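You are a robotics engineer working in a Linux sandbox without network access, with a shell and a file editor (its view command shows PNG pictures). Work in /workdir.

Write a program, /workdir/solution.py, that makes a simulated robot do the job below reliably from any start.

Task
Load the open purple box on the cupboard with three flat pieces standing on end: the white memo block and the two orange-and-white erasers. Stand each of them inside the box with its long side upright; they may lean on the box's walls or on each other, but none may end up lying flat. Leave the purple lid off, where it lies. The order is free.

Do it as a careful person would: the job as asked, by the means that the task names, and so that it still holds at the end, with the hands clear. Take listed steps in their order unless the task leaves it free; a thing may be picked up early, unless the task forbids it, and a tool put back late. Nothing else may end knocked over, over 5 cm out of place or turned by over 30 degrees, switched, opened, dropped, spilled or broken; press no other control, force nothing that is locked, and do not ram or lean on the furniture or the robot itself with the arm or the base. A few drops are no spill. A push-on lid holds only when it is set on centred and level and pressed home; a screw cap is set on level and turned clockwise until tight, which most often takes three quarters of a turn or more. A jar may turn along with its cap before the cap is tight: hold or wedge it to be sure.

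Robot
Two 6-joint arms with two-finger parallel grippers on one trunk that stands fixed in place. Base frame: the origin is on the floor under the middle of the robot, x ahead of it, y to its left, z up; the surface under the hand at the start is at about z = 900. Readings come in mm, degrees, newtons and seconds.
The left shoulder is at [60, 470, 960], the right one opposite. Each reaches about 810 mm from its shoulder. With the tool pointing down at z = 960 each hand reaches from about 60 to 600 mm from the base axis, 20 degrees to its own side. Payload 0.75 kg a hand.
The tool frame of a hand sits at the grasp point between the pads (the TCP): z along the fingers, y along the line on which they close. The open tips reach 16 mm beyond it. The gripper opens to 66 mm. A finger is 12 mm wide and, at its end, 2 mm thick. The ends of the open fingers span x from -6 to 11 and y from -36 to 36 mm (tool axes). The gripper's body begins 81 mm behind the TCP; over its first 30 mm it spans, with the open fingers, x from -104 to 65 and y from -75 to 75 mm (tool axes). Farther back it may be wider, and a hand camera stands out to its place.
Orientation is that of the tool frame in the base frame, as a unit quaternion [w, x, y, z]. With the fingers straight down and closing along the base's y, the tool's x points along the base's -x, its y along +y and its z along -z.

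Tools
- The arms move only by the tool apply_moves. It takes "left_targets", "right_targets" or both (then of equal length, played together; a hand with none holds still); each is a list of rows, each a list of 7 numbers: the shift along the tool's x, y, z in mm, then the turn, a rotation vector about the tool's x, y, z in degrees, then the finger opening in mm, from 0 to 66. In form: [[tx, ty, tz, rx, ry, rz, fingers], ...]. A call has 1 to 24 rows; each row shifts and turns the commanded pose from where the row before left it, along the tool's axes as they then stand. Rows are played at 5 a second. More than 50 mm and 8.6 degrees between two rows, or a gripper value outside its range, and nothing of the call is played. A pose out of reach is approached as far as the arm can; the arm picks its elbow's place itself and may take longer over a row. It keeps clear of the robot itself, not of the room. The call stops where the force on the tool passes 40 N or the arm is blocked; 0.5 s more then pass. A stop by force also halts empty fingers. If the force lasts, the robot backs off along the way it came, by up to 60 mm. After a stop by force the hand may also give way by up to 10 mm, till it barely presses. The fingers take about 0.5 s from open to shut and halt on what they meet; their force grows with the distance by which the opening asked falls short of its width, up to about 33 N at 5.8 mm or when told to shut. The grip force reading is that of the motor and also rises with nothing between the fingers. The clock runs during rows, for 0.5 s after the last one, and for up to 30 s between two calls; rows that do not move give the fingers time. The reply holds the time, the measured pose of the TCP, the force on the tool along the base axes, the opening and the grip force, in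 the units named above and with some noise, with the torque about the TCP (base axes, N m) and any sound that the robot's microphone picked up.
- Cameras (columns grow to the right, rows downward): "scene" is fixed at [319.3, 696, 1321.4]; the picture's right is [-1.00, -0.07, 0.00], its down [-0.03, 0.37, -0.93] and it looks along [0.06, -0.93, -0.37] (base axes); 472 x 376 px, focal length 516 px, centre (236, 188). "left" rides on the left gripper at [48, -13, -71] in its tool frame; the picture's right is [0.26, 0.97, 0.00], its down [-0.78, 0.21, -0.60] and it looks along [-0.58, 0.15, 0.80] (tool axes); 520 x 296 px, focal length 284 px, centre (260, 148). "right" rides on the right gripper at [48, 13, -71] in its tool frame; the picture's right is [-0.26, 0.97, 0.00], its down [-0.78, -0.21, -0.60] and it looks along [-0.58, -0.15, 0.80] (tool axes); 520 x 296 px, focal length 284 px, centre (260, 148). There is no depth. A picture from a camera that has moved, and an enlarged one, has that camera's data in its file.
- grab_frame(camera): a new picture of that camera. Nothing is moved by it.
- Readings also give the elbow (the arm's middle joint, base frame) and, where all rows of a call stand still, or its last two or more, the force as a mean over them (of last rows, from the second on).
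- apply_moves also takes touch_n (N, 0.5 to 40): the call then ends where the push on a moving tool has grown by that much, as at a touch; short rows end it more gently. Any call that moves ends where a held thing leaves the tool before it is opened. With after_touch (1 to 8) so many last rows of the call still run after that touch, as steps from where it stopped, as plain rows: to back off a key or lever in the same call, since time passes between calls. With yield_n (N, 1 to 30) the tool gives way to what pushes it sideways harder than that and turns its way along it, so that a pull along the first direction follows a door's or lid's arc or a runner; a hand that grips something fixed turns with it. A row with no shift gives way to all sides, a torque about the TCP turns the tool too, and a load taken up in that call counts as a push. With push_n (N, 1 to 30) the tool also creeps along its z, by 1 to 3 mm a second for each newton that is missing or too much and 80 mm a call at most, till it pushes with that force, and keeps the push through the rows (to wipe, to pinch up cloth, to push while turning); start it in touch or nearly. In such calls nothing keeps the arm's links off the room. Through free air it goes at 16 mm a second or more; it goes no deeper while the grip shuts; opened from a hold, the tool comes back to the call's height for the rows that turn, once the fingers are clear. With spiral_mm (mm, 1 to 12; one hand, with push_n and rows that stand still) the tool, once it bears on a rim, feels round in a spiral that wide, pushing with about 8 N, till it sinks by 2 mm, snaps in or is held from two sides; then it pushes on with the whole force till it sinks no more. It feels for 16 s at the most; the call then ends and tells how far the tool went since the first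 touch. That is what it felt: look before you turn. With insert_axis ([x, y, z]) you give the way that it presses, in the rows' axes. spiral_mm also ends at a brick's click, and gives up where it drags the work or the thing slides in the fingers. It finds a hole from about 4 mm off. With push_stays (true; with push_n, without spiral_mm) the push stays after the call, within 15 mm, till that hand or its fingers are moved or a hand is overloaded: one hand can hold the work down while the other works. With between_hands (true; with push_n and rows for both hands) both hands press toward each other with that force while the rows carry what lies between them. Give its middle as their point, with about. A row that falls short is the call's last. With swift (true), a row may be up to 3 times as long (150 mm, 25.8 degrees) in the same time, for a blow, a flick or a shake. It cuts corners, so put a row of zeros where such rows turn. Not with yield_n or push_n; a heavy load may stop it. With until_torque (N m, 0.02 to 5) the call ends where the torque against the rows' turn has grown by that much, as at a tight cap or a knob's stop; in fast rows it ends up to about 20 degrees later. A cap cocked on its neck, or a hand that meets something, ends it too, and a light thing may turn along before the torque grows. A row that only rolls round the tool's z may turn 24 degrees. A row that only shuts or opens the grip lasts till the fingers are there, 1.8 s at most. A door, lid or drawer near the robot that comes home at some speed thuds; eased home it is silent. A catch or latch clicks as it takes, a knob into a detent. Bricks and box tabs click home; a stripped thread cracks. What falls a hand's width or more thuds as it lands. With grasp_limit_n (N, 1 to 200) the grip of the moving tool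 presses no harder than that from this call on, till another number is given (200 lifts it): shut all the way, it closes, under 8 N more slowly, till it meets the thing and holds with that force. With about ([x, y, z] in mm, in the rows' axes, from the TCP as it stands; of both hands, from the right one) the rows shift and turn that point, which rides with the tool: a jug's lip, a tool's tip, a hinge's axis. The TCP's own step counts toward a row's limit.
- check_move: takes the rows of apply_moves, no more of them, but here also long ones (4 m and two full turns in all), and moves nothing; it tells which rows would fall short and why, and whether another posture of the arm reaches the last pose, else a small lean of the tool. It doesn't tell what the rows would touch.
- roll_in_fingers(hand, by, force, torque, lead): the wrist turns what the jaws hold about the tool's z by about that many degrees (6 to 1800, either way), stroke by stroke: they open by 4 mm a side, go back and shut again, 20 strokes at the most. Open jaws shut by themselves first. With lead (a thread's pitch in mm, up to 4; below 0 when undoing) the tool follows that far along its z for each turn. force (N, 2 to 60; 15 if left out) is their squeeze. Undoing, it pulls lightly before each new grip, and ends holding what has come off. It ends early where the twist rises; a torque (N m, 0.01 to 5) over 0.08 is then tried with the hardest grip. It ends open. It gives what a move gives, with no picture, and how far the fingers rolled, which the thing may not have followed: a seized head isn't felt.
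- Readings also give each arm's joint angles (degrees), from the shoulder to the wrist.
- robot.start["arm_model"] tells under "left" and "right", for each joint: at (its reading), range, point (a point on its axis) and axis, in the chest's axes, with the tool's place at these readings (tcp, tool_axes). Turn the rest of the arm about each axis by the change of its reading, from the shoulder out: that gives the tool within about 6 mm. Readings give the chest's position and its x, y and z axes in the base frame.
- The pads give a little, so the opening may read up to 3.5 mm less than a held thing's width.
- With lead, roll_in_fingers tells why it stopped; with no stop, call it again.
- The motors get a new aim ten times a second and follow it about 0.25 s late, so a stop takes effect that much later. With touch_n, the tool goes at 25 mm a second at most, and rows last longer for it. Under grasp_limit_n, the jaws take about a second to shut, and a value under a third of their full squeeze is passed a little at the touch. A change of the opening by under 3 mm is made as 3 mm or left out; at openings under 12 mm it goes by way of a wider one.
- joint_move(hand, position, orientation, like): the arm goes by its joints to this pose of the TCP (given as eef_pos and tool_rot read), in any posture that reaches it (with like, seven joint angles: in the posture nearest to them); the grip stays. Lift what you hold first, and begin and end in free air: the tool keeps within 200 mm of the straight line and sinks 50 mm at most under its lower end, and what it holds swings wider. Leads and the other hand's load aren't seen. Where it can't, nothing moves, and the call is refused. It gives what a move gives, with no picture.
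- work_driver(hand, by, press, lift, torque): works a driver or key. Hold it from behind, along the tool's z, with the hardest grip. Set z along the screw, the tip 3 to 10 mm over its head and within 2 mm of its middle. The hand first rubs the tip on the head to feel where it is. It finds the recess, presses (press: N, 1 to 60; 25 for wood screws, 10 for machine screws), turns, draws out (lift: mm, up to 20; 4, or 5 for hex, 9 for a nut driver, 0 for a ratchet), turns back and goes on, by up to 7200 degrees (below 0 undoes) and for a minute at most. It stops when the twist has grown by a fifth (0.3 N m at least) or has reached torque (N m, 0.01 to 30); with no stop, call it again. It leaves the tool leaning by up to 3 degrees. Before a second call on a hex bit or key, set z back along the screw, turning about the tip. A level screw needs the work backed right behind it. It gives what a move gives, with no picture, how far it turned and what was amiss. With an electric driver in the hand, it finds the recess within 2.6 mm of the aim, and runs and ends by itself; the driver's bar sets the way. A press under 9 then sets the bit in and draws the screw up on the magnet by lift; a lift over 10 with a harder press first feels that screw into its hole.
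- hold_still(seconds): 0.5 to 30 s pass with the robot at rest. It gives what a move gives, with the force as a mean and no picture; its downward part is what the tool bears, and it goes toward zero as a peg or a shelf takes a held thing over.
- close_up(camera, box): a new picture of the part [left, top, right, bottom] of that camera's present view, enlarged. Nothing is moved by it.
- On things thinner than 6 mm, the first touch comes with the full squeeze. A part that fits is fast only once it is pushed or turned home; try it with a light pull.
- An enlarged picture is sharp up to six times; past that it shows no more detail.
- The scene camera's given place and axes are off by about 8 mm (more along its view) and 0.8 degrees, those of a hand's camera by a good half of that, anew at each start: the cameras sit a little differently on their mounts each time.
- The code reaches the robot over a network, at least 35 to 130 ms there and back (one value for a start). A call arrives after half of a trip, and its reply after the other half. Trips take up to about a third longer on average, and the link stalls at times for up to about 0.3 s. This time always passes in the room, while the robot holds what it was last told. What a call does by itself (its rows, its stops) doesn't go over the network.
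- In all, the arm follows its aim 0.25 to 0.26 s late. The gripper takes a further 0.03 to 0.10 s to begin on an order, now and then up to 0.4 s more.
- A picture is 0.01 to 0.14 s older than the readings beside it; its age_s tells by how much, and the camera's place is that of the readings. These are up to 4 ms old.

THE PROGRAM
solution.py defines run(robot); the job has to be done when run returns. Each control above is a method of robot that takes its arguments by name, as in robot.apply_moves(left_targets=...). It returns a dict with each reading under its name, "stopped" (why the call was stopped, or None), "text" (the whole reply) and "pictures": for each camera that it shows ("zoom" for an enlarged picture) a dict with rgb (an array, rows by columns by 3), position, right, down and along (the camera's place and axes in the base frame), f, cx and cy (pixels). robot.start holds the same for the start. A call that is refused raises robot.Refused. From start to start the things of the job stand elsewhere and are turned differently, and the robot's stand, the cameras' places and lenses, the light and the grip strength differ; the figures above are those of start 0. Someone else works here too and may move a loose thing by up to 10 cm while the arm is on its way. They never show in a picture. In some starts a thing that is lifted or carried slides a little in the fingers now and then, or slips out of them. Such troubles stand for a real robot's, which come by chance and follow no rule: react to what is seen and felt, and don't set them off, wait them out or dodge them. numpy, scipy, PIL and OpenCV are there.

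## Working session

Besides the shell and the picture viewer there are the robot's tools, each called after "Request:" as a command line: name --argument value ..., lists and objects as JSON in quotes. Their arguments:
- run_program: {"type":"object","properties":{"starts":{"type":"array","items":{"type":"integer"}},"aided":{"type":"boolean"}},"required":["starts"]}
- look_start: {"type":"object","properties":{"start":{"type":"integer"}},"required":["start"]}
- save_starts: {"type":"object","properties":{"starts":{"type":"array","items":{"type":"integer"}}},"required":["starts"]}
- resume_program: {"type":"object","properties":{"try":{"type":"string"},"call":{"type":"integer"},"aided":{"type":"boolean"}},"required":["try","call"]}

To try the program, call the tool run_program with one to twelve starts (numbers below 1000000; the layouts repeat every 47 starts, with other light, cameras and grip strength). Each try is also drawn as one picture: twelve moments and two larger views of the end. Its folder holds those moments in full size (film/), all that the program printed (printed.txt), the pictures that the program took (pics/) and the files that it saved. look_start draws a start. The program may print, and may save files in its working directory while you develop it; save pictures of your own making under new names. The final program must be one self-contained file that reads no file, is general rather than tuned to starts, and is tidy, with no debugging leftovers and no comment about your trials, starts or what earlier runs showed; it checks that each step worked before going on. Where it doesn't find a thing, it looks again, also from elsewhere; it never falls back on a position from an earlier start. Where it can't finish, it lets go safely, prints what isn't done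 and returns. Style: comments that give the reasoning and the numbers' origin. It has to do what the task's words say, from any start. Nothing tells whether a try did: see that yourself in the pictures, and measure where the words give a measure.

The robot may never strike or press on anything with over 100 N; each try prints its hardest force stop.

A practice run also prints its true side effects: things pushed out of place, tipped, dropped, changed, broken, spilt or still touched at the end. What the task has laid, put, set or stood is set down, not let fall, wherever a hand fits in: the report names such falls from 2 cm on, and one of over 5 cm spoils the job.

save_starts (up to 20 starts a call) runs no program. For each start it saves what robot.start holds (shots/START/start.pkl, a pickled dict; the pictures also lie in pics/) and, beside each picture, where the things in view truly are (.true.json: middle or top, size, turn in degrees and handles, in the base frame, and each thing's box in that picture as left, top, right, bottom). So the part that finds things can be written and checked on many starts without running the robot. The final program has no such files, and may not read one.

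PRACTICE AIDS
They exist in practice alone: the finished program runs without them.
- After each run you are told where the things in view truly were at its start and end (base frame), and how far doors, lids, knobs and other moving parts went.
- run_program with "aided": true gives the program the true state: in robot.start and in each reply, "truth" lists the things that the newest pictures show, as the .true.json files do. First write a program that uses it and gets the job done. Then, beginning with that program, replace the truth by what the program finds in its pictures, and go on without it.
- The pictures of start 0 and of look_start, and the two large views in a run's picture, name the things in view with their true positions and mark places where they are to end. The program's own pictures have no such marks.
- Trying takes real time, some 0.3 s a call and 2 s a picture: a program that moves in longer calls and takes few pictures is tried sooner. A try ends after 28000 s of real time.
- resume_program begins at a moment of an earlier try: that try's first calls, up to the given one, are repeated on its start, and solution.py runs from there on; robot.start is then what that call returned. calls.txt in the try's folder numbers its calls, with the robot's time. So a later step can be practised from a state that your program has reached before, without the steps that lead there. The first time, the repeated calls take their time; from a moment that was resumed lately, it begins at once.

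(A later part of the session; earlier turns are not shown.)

Request:
run_program --starts '[1291,1292,1293,1294,1295,1296,1297,1298,1299,1300,1301,1302]'

```text
start 1291: the program ran to its end; ended at 370 s after 348 calls; force stops 0; side effects: none; picture: runs/075_start1291/film.png
truly, at the start (base frame, mm): memo block middle [522.0, 185.0, 907.0], turned 113.0 degrees; slot box top [546.0, -67.0, 904.0], turned -36.0 degrees; eraser middle [544.0, 98.0, 906.0], turned -2.0 degrees; eraser middle [381.0, -260.0, 906.0], turned 143.0 degrees; glue stick middle [430.0, 550.0, 948.0], turned 0.0 degrees; book middle [593.0, 550.0, 1017.0], turned -90.0 degrees; slot box middle [546.0, -67.0, 929.0], turned -36.0 degrees; book middle [593.0, 513.0, 1017.0], turned -90.0 degrees; book middle [593.0, 476.0, 1017.0], turned -90.0 degrees; slotted lid middle [630.0, -240.0, 904.0], turned 0.0 degrees
truly, at the end (base frame, mm): memo block middle [570.0, -90.0, 945.0], turned -132.0 degrees; slot box top [546.0, -67.0, 904.0], turned -36.0 degrees; eraser middle [554.0, -25.0, 935.0], turned -173.0 degrees; eraser middle [583.0, -48.0, 935.0], turned -173.0 degrees; glue stick middle [430.0, 550.0, 948.0], turned 0.0 degrees; book middle [593.0, 476.0, 1017.0], turned -90.0 degrees; book middle [593.0, 513.0, 1017.0], turned -90.0 degrees; book middle [593.0, 550.0, 1017.0], turned -90.0 degrees
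Trouble: the left arm stopped in row 7 (left hand): the held thing left the tool; the commanded pose is now the measured one.
All three pieces were stood in the box.

start 1292: the program ran to its end; ended at 549 s after 517 calls; force stops 0; side effects: none; picture: runs/075_start1292/film.png
truly, at the start (base frame, mm): memo block middle [556.0, 62.0, 907.0], turned 27.0 degrees; eraser middle [360.0, 33.0, 906.0], turned -15.0 degrees; eraser middle [369.0, -143.0, 906.0], turned -20.0 degrees; glue stick middle [380.0, 500.0, 948.0], turned 0.0 degrees; book middle [544.0, 501.0, 1017.0], turned -91.0 degrees; book middle [544.0, 465.0, 1017.0], turned -91.0 degrees; book middle [543.0, 426.0, 1017.0], turned -90.0 degrees; slotted lid middle [580.0, -290.0, 904.0], turned 0.0 degrees; slot box middle [648.0, -104.0, 929.0], turned 83.0 degrees
truly, at the end (base frame, mm): memo block middle [648.0, -103.0, 945.0], turned 158.0 degrees; slot box top [648.0, -104.0, 904.0], turned 83.0 degrees; eraser middle [647.0, -68.0, 935.0], turned -115.0 degrees; eraser middle [675.0, -90.0, 935.0], turned -115.0 degrees; glue stick middle [380.0, 500.0, 948.0], turned 0.0 degrees; book middle [543.0, 426.0, 1017.0], turned -90.0 degrees; book middle [544.0, 465.0, 1017.0], turned -91.0 degrees; book middle [544.0, 501.0, 1017.0], turned -91.0 degrees; notebook middle [580.0, 280.0, 906.0], turned 90.0 degrees; slotted lid middle [580.0, -290.0, 904.0], turned 0.0 degrees
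Trouble: the right arm stopped in row 5 (right hand): the held thing left the tool; the commanded pose is now the measured one.
Trouble: the left arm stopped in row 4 (left hand): the held thing left the tool; the commanded pose is now the measured one.
Trouble: the right arm stopped in row 4 (right hand): the held thing left the tool; the commanded pose is now the measured one.
All three pieces were stood in the box.

start 1293: the program ran to its end; ended at 729 s after 642 calls; force stops 0; side effects: none; picture: runs/075_start1293/film.png
truly, at the start (base frame, mm): memo block middle [679.0, 124.0, 907.0], turned -174.0 degrees; eraser middle [526.0, 123.0, 906.0], turned -76.0 degrees; eraser middle [451.0, -133.0, 906.0], turned -74.0 degrees; notebook middle [580.0, 380.0, 906.0], turned 90.0 degrees; slot box middle [612.0, -25.0, 929.0], turned -10.0 degrees; slotted lid middle [580.0, -190.0, 904.0], turned 0.0 degrees; book middle [543.0, 526.0, 1017.0], turned -90.0 degrees
truly, at the end (base frame, mm): memo block middle [606.0, -32.0, 945.0], turned -29.0 degrees; eraser middle [611.0, 6.0, 935.0], turned 18.0 degrees; eraser middle [643.0, -33.0, 935.0], turned 18.0 degrees; book middle [543.0, 526.0, 1017.0], turned -90.0 degrees; slotted lid middle [580.0, -190.0, 904.0], turned 0.0 degrees
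Trouble: a pose is out of the left arm's reach.
Trouble: the left arm stopped in row 4 (left hand): the held thing left the tool; the commanded pose is now the measured one.
All three pieces were stood in the box.

start 1294: the program ran to its end; ended at 490 s after 446 calls; force stops 0; side effects: none; picture: runs/075_start1294/film.png
truly, at the start (base frame, mm): memo block middle [426.0, -49.0, 907.0], turned 11.0 degrees; eraser middle [345.0, 39.0, 906.0], turned 148.0 degrees; eraser middle [533.0, -158.0, 906.0], turned -152.0 degrees; slotted lid middle [580.0, -290.0, 904.0], turned 0.0 degrees; notebook middle [580.0, 280.0, 906.0], turned 90.0 degrees; slot box middle [669.0, -86.0, 929.0], turned 159.0 degrees; book middle [543.0, 426.0, 1017.0], turned -90.0 degrees; glue stick middle [380.0, 500.0, 948.0], turned 0.0 degrees
truly, at the end (base frame, mm): memo block middle [671.0, -84.0, 945.0], turned 149.0 degrees; eraser middle [663.0, -62.0, 935.0], turned -94.0 degrees; eraser middle [676.0, -52.0, 935.0], turned 86.0 degrees; glue stick middle [380.0, 500.0, 948.0], turned 0.0 degrees; book middle [543.0, 426.0, 1017.0], turned -90.0 degrees; book middle [543.0, 463.0, 1017.0], turned -90.0 degrees; book middle [543.0, 500.0, 1017.0], turned -90.0 degrees; slotted lid middle [580.0, -290.0, 904.0], turned 0.0 degrees; notebook middle [580.0, 280.0, 906.0], turned 90.0 degrees
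All three pieces were stood in the box. The last look did not show one eraser.

start 1295: the program ran to its end; ended at 373 s after 358 calls; force stops 0; side effects: none; picture: runs/075_start1295/film.png
truly, at the start (base frame, mm): memo block middle [640.0, 187.0, 907.0], turned 8.0 degrees; eraser middle [479.0, 156.0, 906.0], turned 111.0 degrees; eraser middle [465.0, -161.0, 906.0], turned -76.0 degrees; glue stick middle [430.0, 550.0, 948.0], turned 0.0 degrees; slot box middle [536.0, 21.0, 929.0], turned -63.0 degrees; book middle [593.0, 550.0, 1017.0], turned -90.0 degrees; book middle [593.0, 513.0, 1017.0], turned -90.0 degrees; book middle [593.0, 476.0, 1017.0], turned -90.0 degrees; slotted lid middle [630.0, -240.0, 904.0], turned 0.0 degrees
truly, at the end (base frame, mm): memo block middle [546.0, 2.0, 945.0], turned -153.0 degrees; slot box top [536.0, 21.0, 904.0], turned -63.0 degrees; eraser middle [545.0, -15.0, 935.0], turned -41.0 degrees; eraser middle [553.0, 56.0, 935.0], turned -41.0 degrees; glue stick middle [430.0, 550.0, 948.0], turned 0.0 degrees; book middle [593.0, 476.0, 1017.0], turned -90.0 degrees; book middle [593.0, 513.0, 1017.0], turned -90.0 degrees; book middle [593.0, 550.0, 1017.0], turned -90.0 degrees; notebook middle [630.0, 330.0, 906.0], turned 90.0 degrees
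All three pieces were stood in the box.

start 1296: the program ran to its end; ended at 587 s after 553 calls; force stops 0; side effects: none; picture: runs/075_start1296/film.png
truly, at the start (base frame, mm): memo block middle [420.0, 262.0, 907.0], turned 21.0 degrees; eraser middle [460.0, 70.0, 906.0], turned -42.0 degrees; eraser middle [463.0, -108.0, 906.0], turned -133.0 degrees; slotted lid middle [580.0, -90.0, 904.0], turned 0.0 degrees; notebook middle [580.0, 480.0, 906.0], turned 90.0 degrees; slot box middle [669.0, 79.0, 929.0], turned 66.0 degrees; book middle [543.0, 626.0, 1017.0], turned -90.0 degrees
truly, at the end (base frame, mm): memo block middle [652.0, 88.0, 945.0], turned -119.0 degrees; eraser middle [675.0, 50.0, 935.0], turned 35.0 degrees; eraser middle [661.0, 61.0, 935.0], turned 35.0 degrees; book middle [543.0, 626.0, 1017.0], turned -90.0 degrees; notebook middle [580.0, 480.0, 906.0], turned 90.0 degrees
Trouble: the left arm stopped in row 7 (left hand): the held thing left the tool; the commanded pose is now the measured one.
Trouble: the left arm stopped in row 7 (left hand): the held thing left the tool; the commanded pose is now the measured one.
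Trouble: the memo block does not sit in the fingers as it was taken.
All three pieces were stood in the box. The last look did not show one eraser.

start 1297: the program ran to its end; ended at 446 s after 414 calls; force stops 0; side effects: none; picture: runs/075_start1297/film.png
truly, at the start (base frame, mm): memo block middle [444.0, 268.0, 907.0], turned -3.0 degrees; eraser middle [412.0, 45.0, 906.0], turned 74.0 degrees; eraser middle [425.0, -116.0, 906.0], turned 82.0 degrees; slot box middle [523.0, 12.0, 929.0], turned -172.0 degrees; slotted lid middle [580.0, -140.0, 904.0], turned 0.0 degrees; notebook middle [580.0, 430.0, 906.0], turned 90.0 degrees
truly, at the end (base frame, mm): memo block middle [529.0, 14.0, 945.0], turned 93.0 degrees; slot box top [523.0, 12.0, 904.0], turned -172.0 degrees; eraser middle [561.0, -2.0, 935.0], turned 165.0 degrees; eraser middle [546.0, 2.0, 935.0], turned 165.0 degrees; book middle [543.0, 576.0, 1017.0], turned -90.0 degrees; book middle [543.0, 613.0, 1017.0], turned -90.0 degrees; notebook middle [580.0, 430.0, 906.0], turned 90.0 degrees; book middle [543.0, 650.0, 1017.0], turned -90.0 degrees
Trouble: the eraser is not quite where it was.
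All three pieces were stood in the box. The last look did not show one eraser.

start 1298: the program ran to its end; ended at 474 s after 451 calls; force stops 2, the hardest at 40 N; side effects: none; picture: runs/075_start1298/film.png
truly, at the start (base frame, mm): memo block middle [634.0, 289.0, 907.0], turned 158.0 degrees; eraser middle [317.0, 209.0, 906.0], turned -71.0 degrees; eraser middle [402.0, 12.0, 906.0], turned -59.0 degrees; glue stick middle [380.0, 650.0, 948.0], turned 0.0 degrees; book middle [543.0, 650.0, 1017.0], turned -90.0 degrees; book middle [543.0, 613.0, 1017.0], turned -90.0 degrees; book middle [543.0, 576.0, 1017.0], turned -90.0 degrees
truly, at the end (base frame, mm): memo block middle [592.0, 84.0, 945.0], turned 0.0 degrees; slot box top [593.0, 92.0, 904.0], turned 149.0 degrees; eraser middle [602.0, 62.0, 935.0], turned 111.0 degrees; eraser middle [615.0, 57.0, 935.0], turned 111.0 degrees; book middle [543.0, 576.0, 1017.0], turned -90.0 degrees; glue stick middle [380.0, 650.0, 948.0], turned 0.0 degrees; book middle [543.0, 613.0, 1017.0], turned -90.0 degrees; notebook middle [580.0, 430.0, 906.0], turned 90.0 degrees; book middle [543.0, 650.0, 1017.0], turned -90.0 degrees
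All three pieces were stood in the box. The last look did not show one eraser.

start 1299: the program ran to its end; ended at 506 s after 459 calls; force stops 0; side effects: none; picture: runs/075_start1299/film.png
truly, at the start (base frame, mm): memo block middle [514.0, 180.0, 907.0], turned 178.0 degrees; eraser middle [365.0, 149.0, 906.0], turned 139.0 degrees; eraser middle [372.0, 10.0, 906.0], turned 176.0 degrees; notebook middle [580.0, 380.0, 906.0], turned 90.0 degrees; book middle [543.0, 526.0, 1017.0], turned -90.0 degrees; slotted lid middle [580.0, -190.0, 904.0], turned 0.0 degrees; glue stick middle [380.0, 600.0, 948.0], turned 0.0 degrees; book middle [543.0, 563.0, 1017.0], turned -90.0 degrees; book middle [543.0, 600.0, 1017.0], turned -90.0 degrees; slot box middle [663.0, 36.0, 929.0], turned -55.0 degrees
truly, at the end (base frame, mm): memo block middle [649.0, 53.0, 945.0], turned 35.0 degrees; slot box top [663.0, 36.0, 904.0], turned -55.0 degrees; eraser middle [688.0, 35.0, 935.0], turned 83.0 degrees; eraser middle [674.0, 50.0, 935.0], turned 83.0 degrees; glue stick middle [380.0, 600.0, 948.0], turned 0.0 degrees; book middle [543.0, 526.0, 1017.0], turned -90.0 degrees; book middle [543.0, 563.0, 1017.0], turned -90.0 degrees; book middle [543.0, 600.0, 1017.0], turned -90.0 degrees; notebook middle [580.0, 380.0, 906.0], turned 90.0 degrees; slotted lid middle [580.0, -190.0, 904.0], turned 0.0 degrees
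Trouble: the eraser is no longer where it was.
Trouble: the left arm stopped in row 1 (left hand): the held thing left the tool; the commanded pose is now the measured one.
All three pieces were stood in the box. The last look did not show one eraser.

start 1300: the simulator could not run this start; take another

start 1301: the program ran to its end; ended at 422 s after 415 calls; force stops 0; side effects: none; picture: runs/075_start1301/film.png
truly, at the start (base frame, mm): memo block middle [712.0, 212.0, 907.0], turned -128.0 degrees; eraser middle [469.0, 341.0, 906.0], turned 40.0 degrees; eraser middle [402.0, -38.0, 906.0], turned -131.0 degrees; slot box middle [471.0, 173.0, 929.0], turned -10.0 degrees; slotted lid middle [630.0, -40.0, 904.0], turned 0.0 degrees
truly, at the end (base frame, mm): memo block middle [494.0, 170.0, 945.0], turned 80.0 degrees; slot box top [471.0, 173.0, 904.0], turned -10.0 degrees; eraser middle [505.0, 159.0, 935.0], turned -42.0 degrees; eraser middle [448.0, 139.0, 935.0], turned -42.0 degrees; slot box middle [471.0, 173.0, 929.0], turned -10.0 degrees
All three pieces were stood in the box.

start 1302: the simulator could not run this start; take another
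```

Request:
run_program --starts '[1303,1304,1305,1306,1495,1496,1497,1498,1499,1500,1501,1459]'

```text
start 1303: the program ran to its end; ended at 424 s after 394 calls; force stops 0; side effects: none; picture: runs/076_start1303/film.png
truly, at the start (base frame, mm): memo block middle [529.0, 238.0, 907.0], turned 146.0 degrees; eraser middle [384.0, 184.0, 906.0], turned 98.0 degrees; eraser middle [368.0, -19.0, 906.0], turned 23.0 degrees; slot box middle [588.0, -62.0, 929.0], turned 11.0 degrees; slotted lid middle [580.0, -190.0, 904.0], turned 0.0 degrees; notebook middle [580.0, 380.0, 906.0], turned 90.0 degrees; book middle [543.0, 526.0, 1017.0], turned -90.0 degrees
truly, at the end (base frame, mm): memo block middle [585.0, -59.0, 945.0], turned -119.0 degrees; slot box top [588.0, -63.0, 904.0], turned 11.0 degrees; eraser middle [626.0, -76.0, 935.0], turned -165.0 degrees; eraser middle [619.0, -41.0, 935.0], turned -165.0 degrees; book middle [543.0, 526.0, 1017.0], turned -90.0 degrees; notebook middle [580.0, 380.0, 906.0], turned 90.0 degrees
truly, parts that move: right cupboard door slides from 0 (shut) to 335 (open) mm: 0 at the start, 0 to 0 on the way, 0 at the end
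All three pieces were stood in the box.

start 1304: the program ran to its end; ended at 527 s after 442 calls; force stops 0; side effects: none; picture: runs/076_start1304/film.png
truly, at the start (base frame, mm): memo block middle [613.0, 137.0, 907.0], turned -37.0 degrees; slot box top [426.0, -76.0, 904.0], turned -95.0 degrees; eraser middle [458.0, 69.0, 906.0], turned -79.0 degrees; eraser middle [325.0, -171.0, 906.0], turned 75.0 degrees; glue stick middle [380.0, 550.0, 948.0], turned 0.0 degrees; slot box middle [426.0, -76.0, 929.0], turned -95.0 degrees; book middle [543.0, 550.0, 1017.0], turned -90.0 degrees; book middle [543.0, 513.0, 1017.0], turned -90.0 degrees; book middle [543.0, 476.0, 1017.0], turned -90.0 degrees; slotted lid middle [580.0, -240.0, 904.0], turned 0.0 degrees
truly, at the end (base frame, mm): memo block middle [457.0, -84.0, 945.0], turned 75.0 degrees; slot box top [426.0, -76.0, 904.0], turned -95.0 degrees; eraser middle [403.0, -110.0, 935.0], turned 157.0 degrees; eraser middle [411.0, -37.0, 935.0], turned 157.0 degrees; glue stick middle [380.0, 550.0, 948.0], turned 0.0 degrees; book middle [543.0, 476.0, 1017.0], turned -90.0 degrees; book middle [543.0, 513.0, 1017.0], turned -90.0 degrees; book middle [543.0, 550.0, 1017.0], turned -90.0 degrees; notebook middle [580.0, 330.0, 906.0], turned 90.0 degrees; slot box middle [426.0, -76.0, 929.0], turned -95.0 degrees; slotted lid middle [580.0, -240.0, 904.0], turned 0.0 degrees
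Trouble: the eraser is no longer where it was.
Trouble: the right arm stopped in row 4 (right hand): the held thing left the tool; the commanded pose is now the measured one.
Trouble: the left arm stopped in row 8 (left hand): the held thing left the tool; the commanded pose is now the measured one.
All three pieces were stood in the box.

start 1305: the program ran to its end; ended at 375 s after 326 calls; force stops 0; side effects: none; picture: runs/076_start1305/film.png
truly, at the start (base frame, mm): memo block middle [445.0, 182.0, 907.0], turned 148.0 degrees; eraser middle [469.0, -57.0, 906.0], turned -104.0 degrees; eraser middle [432.0, -166.0, 906.0], turned -113.0 degrees; slot box middle [577.0, -55.0, 929.0], turned -20.0 degrees; slotted lid middle [580.0, -190.0, 904.0], turned 0.0 degrees; notebook middle [580.0, 380.0, 906.0], turned 90.0 degrees
truly, at the end (base frame, mm): memo block middle [599.0, -72.0, 945.0], turned -131.0 degrees; slot box top [577.0, -55.0, 904.0], turned -21.0 degrees; eraser middle [567.0, -14.0, 935.0], turned 31.0 degrees; eraser middle [603.0, -24.0, 935.0], turned 31.0 degrees
Trouble: the eraser is no longer where it was.
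All three pieces were stood in the box.

start 1306: the program ran to its end; ended at 385 s after 379 calls; force stops 0; side effects: none; picture: runs/076_start1306/film.png
truly, at the start (base frame, mm): memo block middle [527.0, 145.0, 907.0], turned -179.0 degrees; eraser middle [405.0, 6.0, 906.0], turned 35.0 degrees; eraser middle [482.0, -77.0, 906.0], turned -27.0 degrees; glue stick middle [430.0, 600.0, 948.0], turned 0.0 degrees; book middle [593.0, 600.0, 1017.0], turned -90.0 degrees; book middle [593.0, 563.0, 1017.0], turned -90.0 degrees; book middle [593.0, 526.0, 1017.0], turned -90.0 degrees; slot box middle [645.0, -34.0, 929.0], turned -22.0 degrees; slotted lid middle [630.0, -190.0, 904.0], turned 0.0 degrees
truly, at the end (base frame, mm): memo block middle [642.0, -33.0, 945.0], turned -37.0 degrees; slot box top [646.0, -33.0, 904.0], turned -21.0 degrees; eraser middle [672.0, -31.0, 935.0], turned -121.0 degrees; eraser middle [649.0, 0.0, 935.0], turned -121.0 degrees; glue stick middle [430.0, 600.0, 948.0], turned 0.0 degrees; book middle [593.0, 526.0, 1017.0], turned -90.0 degrees; book middle [593.0, 563.0, 1017.0], turned -90.0 degrees; book middle [593.0, 600.0, 1017.0], turned -90.0 degrees; notebook middle [630.0, 380.0, 906.0], turned 90.0 degrees
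All three pieces were stood in the box.

start 1495: the program ran to its end; ended at 765 s after 701 calls; force stops 16, the hardest at 40 N; side effects: none; picture: runs/076_start1495/film.png
truly, at the start (base frame, mm): memo block middle [619.0, 254.0, 907.0], turned -180.0 degrees; eraser middle [471.0, 178.0, 906.0], turned -170.0 degrees; eraser middle [443.0, -124.0, 906.0], turned 98.0 degrees; glue stick middle [380.0, 650.0, 948.0], turned 0.0 degrees; book middle [543.0, 650.0, 1017.0], turned -90.0 degrees; book middle [543.0, 613.0, 1017.0], turned -90.0 degrees; book middle [543.0, 576.0, 1017.0], turned -90.0 degrees; slotted lid middle [580.0, -140.0, 904.0], turned 0.0 degrees; slot box middle [649.0, 13.0, 929.0], turned -90.0 degrees
truly, at the end (base frame, mm): memo block middle [634.0, 17.0, 945.0], turned 70.0 degrees; slot box top [647.0, 13.0, 904.0], turned -90.0 degrees; eraser middle [654.0, -11.0, 935.0], turned -134.0 degrees; eraser middle [657.0, 17.0, 935.0], turned -134.0 degrees; glue stick middle [380.0, 650.0, 948.0], turned 0.0 degrees; book middle [543.0, 576.0, 1017.0], turned -90.0 degrees; book middle [543.0, 613.0, 1017.0], turned -90.0 degrees; notebook middle [580.0, 430.0, 906.0], turned 90.0 degrees; book middle [543.0, 650.0, 1017.0], turned -90.0 degrees
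Trouble: the eraser is no longer where it was.
Trouble: there is no way into the box with the eraser as it is held.
Trouble: the left arm stopped in row 6 (left hand): the held thing left the tool; the commanded pose is now the measured one.
Trouble: the left arm stopped in row 3 (left hand): the force on the tool passed its limit at 40 N (the readings are from after the stop); the commanded pose is now the measured one.
All three pieces were stood in the box.

start 1496: the program ran to its end; ended at 532 s after 453 calls; force stops 0; side effects: none; picture: runs/076_start1496/film.png
truly, at the start (base frame, mm): memo block middle [668.0, 221.0, 907.0], turned -155.0 degrees; eraser middle [413.0, 297.0, 906.0], turned -174.0 degrees; eraser middle [338.0, -90.0, 906.0], turned -42.0 degrees; slot box middle [471.0, 161.0, 929.0], turned 82.0 degrees; notebook middle [580.0, 480.0, 906.0], turned 90.0 degrees; book middle [543.0, 626.0, 1017.0], turned -90.0 degrees; book middle [543.0, 663.0, 1017.0], turned -90.0 degrees
truly, at the end (base frame, mm): memo block middle [493.0, 158.0, 945.0], turned 82.0 degrees; slot box top [471.0, 161.0, 904.0], turned 82.0 degrees; eraser middle [453.0, 128.0, 935.0], turned -41.0 degrees; eraser middle [506.0, 147.0, 935.0], turned 139.0 degrees; slot box middle [471.0, 161.0, 929.0], turned 82.0 degrees; book middle [543.0, 626.0, 1017.0], turned -90.0 degrees; notebook middle [580.0, 480.0, 906.0], turned 90.0 degrees
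Trouble: the eraser is no longer where it was.
Trouble: the eraser is no longer where it was.
All three pieces were stood in the box.

start 1497: the program ran to its end; ended at 557 s after 520 calls; force stops 0; side effects: none; picture: runs/076_start1497/film.png
truly, at the start (base frame, mm): memo block middle [460.0, 166.0, 907.0], turned 68.0 degrees; eraser middle [438.0, 11.0, 906.0], turned -47.0 degrees; eraser middle [431.0, -81.0, 906.0], turned -13.0 degrees; slotted lid middle [580.0, -240.0, 904.0], turned 0.0 degrees; notebook middle [580.0, 330.0, 906.0], turned 90.0 degrees; slot box middle [663.0, -48.0, 929.0], turned -146.0 degrees
truly, at the end (base frame, mm): memo block middle [657.0, -52.0, 945.0], turned 119.0 degrees; slot box top [663.0, -48.0, 904.0], turned -146.0 degrees; eraser middle [685.0, -57.0, 935.0], turned -146.0 degrees; eraser middle [662.0, -23.0, 935.0], turned -146.0 degrees; book middle [543.0, 476.0, 1017.0], turned -90.0 degrees; book middle [543.0, 513.0, 1017.0], turned -90.0 degrees; book middle [543.0, 550.0, 1017.0], turned -90.0 degrees; notebook middle [580.0, 330.0, 906.0], turned 90.0 degrees; slotted lid middle [580.0, -240.0, 904.0], turned 0.0 degrees
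truly, parts that move: right cupboard door slides from 0 (shut) to 335 (open) mm: 0 at the start, 0 to 0 on the way, 0 at the end
All three pieces were stood in the box. The last look did not show one eraser.

start 1498: the program ran to its end; ended at 429 s after 388 calls; force stops 0; side effects: none; picture: runs/076_start1498/film.png
truly, at the start (base frame, mm): memo block middle [481.0, 254.0, 907.0], turned -130.0 degrees; eraser middle [440.0, 51.0, 906.0], turned 62.0 degrees; eraser middle [418.0, -128.0, 906.0], turned 136.0 degrees; slot box middle [560.0, 28.0, 929.0], turned -101.0 degrees; slotted lid middle [630.0, -140.0, 904.0], turned 0.0 degrees; notebook middle [630.0, 430.0, 906.0], turned 90.0 degrees
truly, at the end (base frame, mm): memo block middle [598.0, 22.0, 945.0], turned 80.0 degrees; slot box top [560.0, 28.0, 904.0], turned -101.0 degrees; eraser middle [556.0, 65.0, 935.0], turned -144.0 degrees; eraser middle [549.0, 49.0, 935.0], turned 36.0 degrees; book middle [593.0, 576.0, 1017.0], turned -90.0 degrees; book middle [593.0, 613.0, 1017.0], turned -90.0 degrees
Trouble: the eraser is no longer where it was.
All three pieces were stood in the box.

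start 1499: the program ran to its end; ended at 415 s after 417 calls; force stops 0; side effects: none; picture: runs/076_start1499/film.png
truly, at the start (base frame, mm): memo block middle [412.0, 122.0, 907.0], turned -157.0 degrees; eraser middle [527.0, 119.0, 906.0], turned -5.0 degrees; eraser middle [314.0, -192.0, 906.0], turned 47.0 degrees; slot box middle [481.0, -68.0, 929.0], turned 139.0 degrees; slotted lid middle [580.0, -240.0, 904.0], turned 0.0 degrees; notebook middle [580.0, 330.0, 906.0], turned 90.0 degrees
truly, at the end (base frame, mm): memo block middle [497.0, -81.0, 945.0], turned 49.0 degrees; slot box top [480.0, -67.0, 904.0], turned 139.0 degrees; eraser middle [495.0, -106.0, 935.0], turned 155.0 degrees; eraser middle [489.0, -27.0, 935.0], turned 155.0 degrees; glue stick middle [380.0, 550.0, 948.0], turned 0.0 degrees; book middle [543.0, 476.0, 1017.0], turned -90.0 degrees; book middle [543.0, 513.0, 1017.0], turned -90.0 degrees; book middle [543.0, 550.0, 1017.0], turned -90.0 degrees; notebook middle [580.0, 330.0, 906.0], turned 90.0 degrees; slotted lid middle [580.0, -240.0, 904.0], turned 0.0 degrees
All three pieces were stood in the box. The last look did not show one eraser.

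start 1500: the program ran to its end; ended at 635 s after 591 calls; force stops 1, the hardest at 40 N; side effects: none; picture: runs/076_start1500/film.png
truly, at the start (base frame, mm): memo block middle [499.0, 209.0, 907.0], turned 147.0 degrees; eraser middle [478.0, 49.0, 906.0], turned -36.0 degrees; eraser middle [428.0, -122.0, 906.0], turned -90.0 degrees; book middle [593.0, 600.0, 1017.0], turned -90.0 degrees; book middle [593.0, 563.0, 1017.0], turned -90.0 degrees; book middle [593.0, 526.0, 1017.0], turned -90.0 degrees; slotted lid middle [630.0, -190.0, 904.0], turned 0.0 degrees; slot box middle [660.0, -56.0, 929.0], turned -65.0 degrees
truly, at the end (base frame, mm): memo block middle [640.0, -66.0, 945.0], turned -65.0 degrees; slot box top [660.0, -56.0, 904.0], turned -64.0 degrees; eraser middle [652.0, -40.0, 935.0], turned -32.0 degrees; eraser middle [668.0, -27.0, 935.0], turned 148.0 degrees; book middle [593.0, 526.0, 1017.0], turned -90.0 degrees; notebook middle [630.0, 380.0, 906.0], turned 90.0 degrees
truly, parts that move: right cupboard door slides from 0 (shut) to 335 (open) mm: 0 at the start, 0 to 0 on the way, 0 at the end
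All three pieces were stood in the box. The last look did not show one eraser.

start 1501: the simulator could not run this start; take another

start 1459: the program ran to its end; ended at 531 s after 477 calls; force stops 0; side effects: none; picture: runs/076_start1459/film.png
truly, at the start (base frame, mm): memo block middle [415.0, 120.0, 907.0], turned 50.0 degrees; eraser middle [395.0, 207.0, 906.0], turned -157.0 degrees; eraser middle [381.0, -186.0, 906.0], turned -67.0 degrees; slotted lid middle [580.0, -190.0, 904.0], turned 0.0 degrees; notebook middle [580.0, 380.0, 906.0], turned 90.0 degrees; slot box middle [634.0, -38.0, 929.0], turned 1.0 degrees; book middle [543.0, 526.0, 1017.0], turned -90.0 degrees
truly, at the end (base frame, mm): memo block middle [629.0, -41.0, 945.0], turned 101.0 degrees; eraser middle [646.0, -15.0, 935.0], turned -163.0 degrees; eraser middle [666.0, -47.0, 935.0], turned -163.0 degrees; notebook middle [580.0, 380.0, 906.0], turned 90.0 degrees; slotted lid middle [580.0, -190.0, 904.0], turned 0.0 degrees
truly, parts that move: right cupboard door slides from 0 (shut) to 335 (open) mm: 0 at the start, 0 to 0 on the way, 0 at the end
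Trouble: the eraser is no longer where it was.
All three pieces were stood in the box.
```

Request:
run_program --starts '[5000,5001,5002,5003,5004,5005,5006,5007,5008,5009,5010,5011]'

```text
start 5000: the program ran to its end; ended at 550 s after 522 calls; force stops 1, the hardest at 40 N; side effects: none; picture: runs/077_start5000/film.png
truly, at the start (base frame, mm): memo block middle [402.0, 85.0, 907.0], turned -93.0 degrees; eraser middle [513.0, 149.0, 906.0], turned -23.0 degrees; eraser middle [385.0, -143.0, 906.0], turned -149.0 degrees; slotted lid middle [580.0, -240.0, 904.0], turned 0.0 degrees; slot box middle [681.0, -62.0, 929.0], turned 61.0 degrees; notebook middle [580.0, 330.0, 906.0], turned 90.0 degrees
truly, at the end (base frame, mm): memo block middle [669.0, -78.0, 945.0], turned 146.0 degrees; slot box top [681.0, -62.0, 904.0], turned 61.0 degrees; eraser middle [694.0, -72.0, 935.0], turned -58.0 degrees; eraser middle [706.0, -63.0, 935.0], turned -58.0 degrees; book middle [543.0, 476.0, 1017.0], turned -90.0 degrees; book middle [543.0, 513.0, 1017.0], turned -90.0 degrees; book middle [543.0, 550.0, 1017.0], turned -90.0 degrees; notebook middle [580.0, 330.0, 906.0], turned 90.0 degrees; slotted lid middle [580.0, -240.0, 904.0], turned 0.0 degrees
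All three pieces were stood in the box. The last look did not show one eraser.

start 5001: the program ran to its end; ended at 404 s after 405 calls; force stops 0; side effects: none; picture: runs/077_start5001/film.png
truly, at the start (base frame, mm): memo block middle [646.0, 206.0, 907.0], turned -45.0 degrees; eraser middle [339.0, 197.0, 906.0], turned -63.0 degrees; eraser middle [341.0, 58.0, 906.0], turned 118.0 degrees; slot box middle [491.0, 78.0, 929.0], turned -1.0 degrees; slotted lid middle [580.0, -90.0, 904.0], turned 0.0 degrees
truly, at the end (base frame, mm): memo block middle [511.0, 76.0, 945.0], turned 89.0 degrees; slot box top [492.0, 77.0, 904.0], turned -1.0 degrees; eraser middle [528.0, 94.0, 935.0], turned 177.0 degrees; eraser middle [528.0, 58.0, 935.0], turned -3.0 degrees; book middle [543.0, 626.0, 1017.0], turned -90.0 degrees; glue stick middle [380.0, 700.0, 948.0], turned 0.0 degrees; notebook middle [580.0, 480.0, 906.0], turned 90.0 degrees; book middle [543.0, 663.0, 1017.0], turned -90.0 degrees; book middle [543.0, 700.0, 1017.0], turned -90.0 degrees; slot box middle [492.0, 77.0, 929.0], turned -1.0 degrees
All three pieces were stood in the box.

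start 5002: the program ran to its end; ended at 404 s after 403 calls; force stops 0; side effects: none; picture: runs/077_start5002/film.png
truly, at the start (base frame, mm): memo block middle [592.0, 258.0, 907.0], turned 93.0 degrees; eraser middle [379.0, 265.0, 906.0], turned -7.0 degrees; eraser middle [526.0, 55.0, 906.0], turned 134.0 degrees; slot box middle [396.0, 120.0, 929.0], turned 12.0 degrees; notebook middle [580.0, 480.0, 906.0], turned 90.0 degrees; book middle [543.0, 626.0, 1017.0], turned -90.0 degrees; book middle [543.0, 663.0, 1017.0], turned -90.0 degrees
truly, at the end (base frame, mm): memo block middle [398.0, 98.0, 945.0], turned -168.0 degrees; slot box top [395.0, 119.0, 904.0], turned 12.0 degrees; eraser middle [420.0, 85.0, 935.0], turned 100.0 degrees; eraser middle [386.0, 78.0, 935.0], turned 100.0 degrees; slot box middle [395.0, 119.0, 929.0], turned 12.0 degrees; book middle [543.0, 626.0, 1017.0], turned -90.0 degrees; notebook middle [580.0, 480.0, 906.0], turned 90.0 degrees; book middle [543.0, 663.0, 1017.0], turned -90.0 degrees; book middle [543.0, 700.0, 1017.0], turned -90.0 degrees
Trouble: the left arm stopped in row 9 (left hand): the held thing left the tool; the commanded pose is now the measured one.
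All three pieces were stood in the box.

start 5003: the program ran to its end; ended at 374 s after 354 calls; force stops 0; side effects: none; picture: runs/077_start5003/film.png
truly, at the start (base frame, mm): memo block middle [631.0, 312.0, 907.0], turned 101.0 degrees; eraser middle [384.0, 309.0, 906.0], turned 27.0 degrees; eraser middle [380.0, -35.0, 906.0], turned 71.0 degrees; notebook middle [580.0, 480.0, 906.0], turned 90.0 degrees; book middle [543.0, 626.0, 1017.0], turned -90.0 degrees; book middle [543.0, 663.0, 1017.0], turned -90.0 degrees; glue stick middle [380.0, 700.0, 948.0], turned 0.0 degrees; book middle [543.0, 700.0, 1017.0], turned -90.0 degrees; slot box middle [590.0, 42.0, 929.0], turned -25.0 degrees
truly, at the end (base frame, mm): memo block middle [592.0, 39.0, 945.0], turned -115.0 degrees; slot box top [591.0, 41.0, 904.0], turned -25.0 degrees; eraser middle [617.0, 10.0, 935.0], turned 127.0 degrees; eraser middle [603.0, 21.0, 935.0], turned -53.0 degrees; book middle [543.0, 626.0, 1017.0], turned -90.0 degrees; glue stick middle [380.0, 700.0, 948.0], turned 0.0 degrees; notebook middle [580.0, 480.0, 906.0], turned 90.0 degrees; book middle [543.0, 663.0, 1017.0], turned -90.0 degrees; book middle [543.0, 700.0, 1017.0], turned -90.0 degrees
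Trouble: the eraser is not quite where it was.
All three pieces were stood in the box.

start 5004: the program ran to its end; ended at 383 s after 360 calls; force stops 0; side effects: none; picture: runs/077_start5004/film.png
truly, at the start (base frame, mm): memo block middle [522.0, 185.0, 907.0], turned 113.0 degrees; eraser middle [544.0, 98.0, 906.0], turned -2.0 degrees; eraser middle [381.0, -260.0, 906.0], turned 143.0 degrees; glue stick middle [430.0, 550.0, 948.0], turned 0.0 degrees; slot box middle [546.0, -67.0, 929.0], turned -36.0 degrees; book middle [593.0, 550.0, 1017.0], turned -90.0 degrees; book middle [593.0, 513.0, 1017.0], turned -90.0 degrees; book middle [593.0, 476.0, 1017.0], turned -90.0 degrees; slotted lid middle [630.0, -240.0, 904.0], turned 0.0 degrees
truly, at the end (base frame, mm): memo block middle [555.0, -80.0, 945.0], turned -146.0 degrees; slot box top [546.0, -68.0, 904.0], turned -36.0 degrees; eraser middle [554.0, -100.0, 935.0], turned 150.0 degrees; eraser middle [559.0, -33.0, 935.0], turned 150.0 degrees; glue stick middle [430.0, 550.0, 948.0], turned 0.0 degrees; book middle [593.0, 476.0, 1017.0], turned -90.0 degrees; book middle [593.0, 513.0, 1017.0], turned -90.0 degrees; book middle [593.0, 550.0, 1017.0], turned -90.0 degrees; notebook middle [630.0, 330.0, 906.0], turned 90.0 degrees
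Trouble: the left arm stopped in row 3 (left hand): the held thing left the tool; the commanded pose is now the measured one.
All three pieces were stood in the box.

start 5005: the simulator could not run this start; take another

start 5006: the program ran to its end; ended at 512 s after 464 calls; force stops 0; side effects: none; picture: runs/077_start5006/film.png
truly, at the start (base frame, mm): memo block middle [679.0, 124.0, 907.0], turned -174.0 degrees; eraser middle [526.0, 123.0, 906.0], turned -76.0 degrees; eraser middle [451.0, -133.0, 906.0], turned -74.0 degrees; slotted lid middle [580.0, -190.0, 904.0], turned 0.0 degrees; notebook middle [580.0, 380.0, 906.0], turned 90.0 degrees; slot box middle [612.0, -25.0, 929.0], turned -10.0 degrees; book middle [543.0, 526.0, 1017.0], turned -90.0 degrees
truly, at the end (base frame, mm): memo block middle [610.0, -24.0, 945.0], turned 55.0 degrees; slot box top [612.0, -25.0, 904.0], turned -10.0 degrees; eraser middle [615.0, -51.0, 935.0], turned 133.0 degrees; eraser middle [643.0, -35.0, 935.0], turned -47.0 degrees; glue stick middle [380.0, 600.0, 948.0], turned 0.0 degrees; book middle [543.0, 526.0, 1017.0], turned -90.0 degrees; book middle [543.0, 563.0, 1017.0], turned -90.0 degrees; book middle [543.0, 600.0, 1017.0], turned -90.0 degrees; notebook middle [580.0, 380.0, 906.0], turned 90.0 degrees; slotted lid middle [580.0, -190.0, 904.0], turned 0.0 degrees
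Trouble: there is no way into the box with the eraser as it is held.
All three pieces were stood in the box.

start 5007: the program ran to its end; ended at 415 s after 413 calls; force stops 0; side effects: none; picture: runs/077_start5007/film.png
truly, at the start (base frame, mm): memo block middle [426.0, -49.0, 907.0], turned 11.0 degrees; slot box top [669.0, -86.0, 904.0], turned 159.0 degrees; eraser middle [345.0, 39.0, 906.0], turned 148.0 degrees; eraser middle [533.0, -158.0, 906.0], turned -152.0 degrees; slotted lid middle [580.0, -290.0, 904.0], turned 0.0 degrees; slot box middle [669.0, -86.0, 929.0], turned 159.0 degrees; notebook middle [580.0, 280.0, 906.0], turned 90.0 degrees
truly, at the end (base frame, mm): memo block middle [669.0, -84.0, 945.0], turned 144.0 degrees; eraser middle [699.0, -82.0, 935.0], turned -132.0 degrees; eraser middle [675.0, -54.0, 935.0], turned 48.0 degrees; glue stick middle [380.0, 500.0, 948.0], turned 0.0 degrees; book middle [543.0, 426.0, 1017.0], turned -90.0 degrees; book middle [543.0, 463.0, 1017.0], turned -90.0 degrees; slotted lid middle [580.0, -290.0, 904.0], turned 0.0 degrees; notebook middle [580.0, 280.0, 906.0], turned 90.0 degrees
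All three pieces were stood in the box.

start 5008: the program ran to its end; ended at 387 s after 356 calls; force stops 0; side effects: none; picture: runs/077_start5008/film.png
truly, at the start (base frame, mm): memo block middle [640.0, 187.0, 907.0], turned 8.0 degrees; eraser middle [479.0, 156.0, 906.0], turned 111.0 degrees; eraser middle [465.0, -161.0, 906.0], turned -76.0 degrees; slot box middle [536.0, 21.0, 929.0], turned -63.0 degrees; glue stick middle [430.0, 550.0, 948.0], turned 0.0 degrees; notebook middle [630.0, 330.0, 906.0], turned 90.0 degrees; book middle [593.0, 476.0, 1017.0], turned -90.0 degrees; slotted lid middle [630.0, -240.0, 904.0], turned 0.0 degrees; book middle [593.0, 513.0, 1017.0], turned -90.0 degrees
truly, at the end (base frame, mm): memo block middle [543.0, 2.0, 945.0], turned -158.0 degrees; slot box top [536.0, 21.0, 904.0], turned -63.0 degrees; eraser middle [537.0, -18.0, 935.0], turned -52.0 degrees; eraser middle [557.0, 54.0, 935.0], turned -52.0 degrees; glue stick middle [430.0, 550.0, 948.0], turned 0.0 degrees; book middle [593.0, 476.0, 1017.0], turned -90.0 degrees; book middle [593.0, 513.0, 1017.0], turned -90.0 degrees; book middle [593.0, 550.0, 1017.0], turned -90.0 degrees; notebook middle [630.0, 330.0, 906.0], turned 90.0 degrees
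All three pieces were stood in the box.

start 5009: the program ran to its end; ended at 473 s after 464 calls; force stops 0; side effects: none; picture: runs/077_start5009/film.png
truly, at the start (base frame, mm): memo block middle [420.0, 262.0, 907.0], turned 21.0 degrees; eraser middle [460.0, 70.0, 906.0], turned -42.0 degrees; eraser middle [463.0, -108.0, 906.0], turned -133.0 degrees; slotted lid middle [580.0, -90.0, 904.0], turned 0.0 degrees; slot box middle [669.0, 79.0, 929.0], turned 66.0 degrees
truly, at the end (base frame, mm): memo block middle [673.0, 76.0, 945.0], turned 66.0 degrees; slot box top [670.0, 79.0, 904.0], turned 66.0 degrees; eraser middle [706.0, 74.0, 935.0], turned 173.0 degrees; eraser middle [691.0, 80.0, 935.0], turned -7.0 degrees; book middle [543.0, 626.0, 1017.0], turned -90.0 degrees; notebook middle [580.0, 480.0, 906.0], turned 90.0 degrees
Trouble: the eraser is no longer where it was.
All three pieces were stood in the box. The last look did not show one eraser.

start 5010: the program ran to its end; ended at 315 s after 307 calls; force stops 1, the hardest at 40 N; side effects: none; picture: runs/077_start5010/film.png
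truly, at the start (base frame, mm): memo block middle [444.0, 268.0, 907.0], turned -3.0 degrees; eraser middle [412.0, 45.0, 906.0], turned 74.0 degrees; eraser middle [425.0, -116.0, 906.0], turned 82.0 degrees; slot box middle [523.0, 12.0, 929.0], turned -172.0 degrees; slotted lid middle [580.0, -140.0, 904.0], turned 0.0 degrees; notebook middle [580.0, 430.0, 906.0], turned 90.0 degrees
truly, at the end (base frame, mm): memo block middle [527.0, -26.0, 945.0], turned 7.0 degrees; slot box top [523.0, 12.0, 904.0], turned -173.0 degrees; eraser middle [561.0, 10.0, 935.0], turned 121.0 degrees; eraser middle [505.0, 46.0, 935.0], turned 121.0 degrees; glue stick middle [380.0, 650.0, 948.0], turned 0.0 degrees; book middle [543.0, 576.0, 1017.0], turned -90.0 degrees; book middle [543.0, 613.0, 1017.0], turned -90.0 degrees; book middle [543.0, 650.0, 1017.0], turned -90.0 degrees; notebook middle [580.0, 430.0, 906.0], turned 90.0 degrees
All three pieces were stood in the box.

start 5011: the program ran to its end; ended at 426 s after 412 calls; force stops 0; side effects: none; picture: runs/077_start5011/film.png
truly, at the start (base frame, mm): memo block middle [634.0, 289.0, 907.0], turned 158.0 degrees; eraser middle [317.0, 209.0, 906.0], turned -71.0 degrees; eraser middle [402.0, 12.0, 906.0], turned -59.0 degrees; slotted lid middle [580.0, -140.0, 904.0], turned 0.0 degrees; slot box middle [593.0, 93.0, 929.0], turned 149.0 degrees; notebook middle [580.0, 430.0, 906.0], turned 90.0 degrees; book middle [543.0, 576.0, 1017.0], turned -90.0 degrees; glue stick middle [380.0, 650.0, 948.0], turned 0.0 degrees; book middle [543.0, 613.0, 1017.0], turned -90.0 degrees; book middle [543.0, 650.0, 1017.0], turned -90.0 degrees
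truly, at the end (base frame, mm): memo block middle [607.0, 87.0, 945.0], turned -111.0 degrees; slot box top [593.0, 92.0, 904.0], turned 149.0 degrees; eraser middle [632.0, 89.0, 935.0], turned 153.0 degrees; eraser middle [615.0, 58.0, 935.0], turned 153.0 degrees; notebook middle [580.0, 430.0, 906.0], turned 90.0 degrees
truly, parts that move: right cupboard door slides from 0 (shut) to 335 (open) mm: 0 at the start, 0 to 0 on the way, 0 at the end
All three pieces were stood in the box.
```

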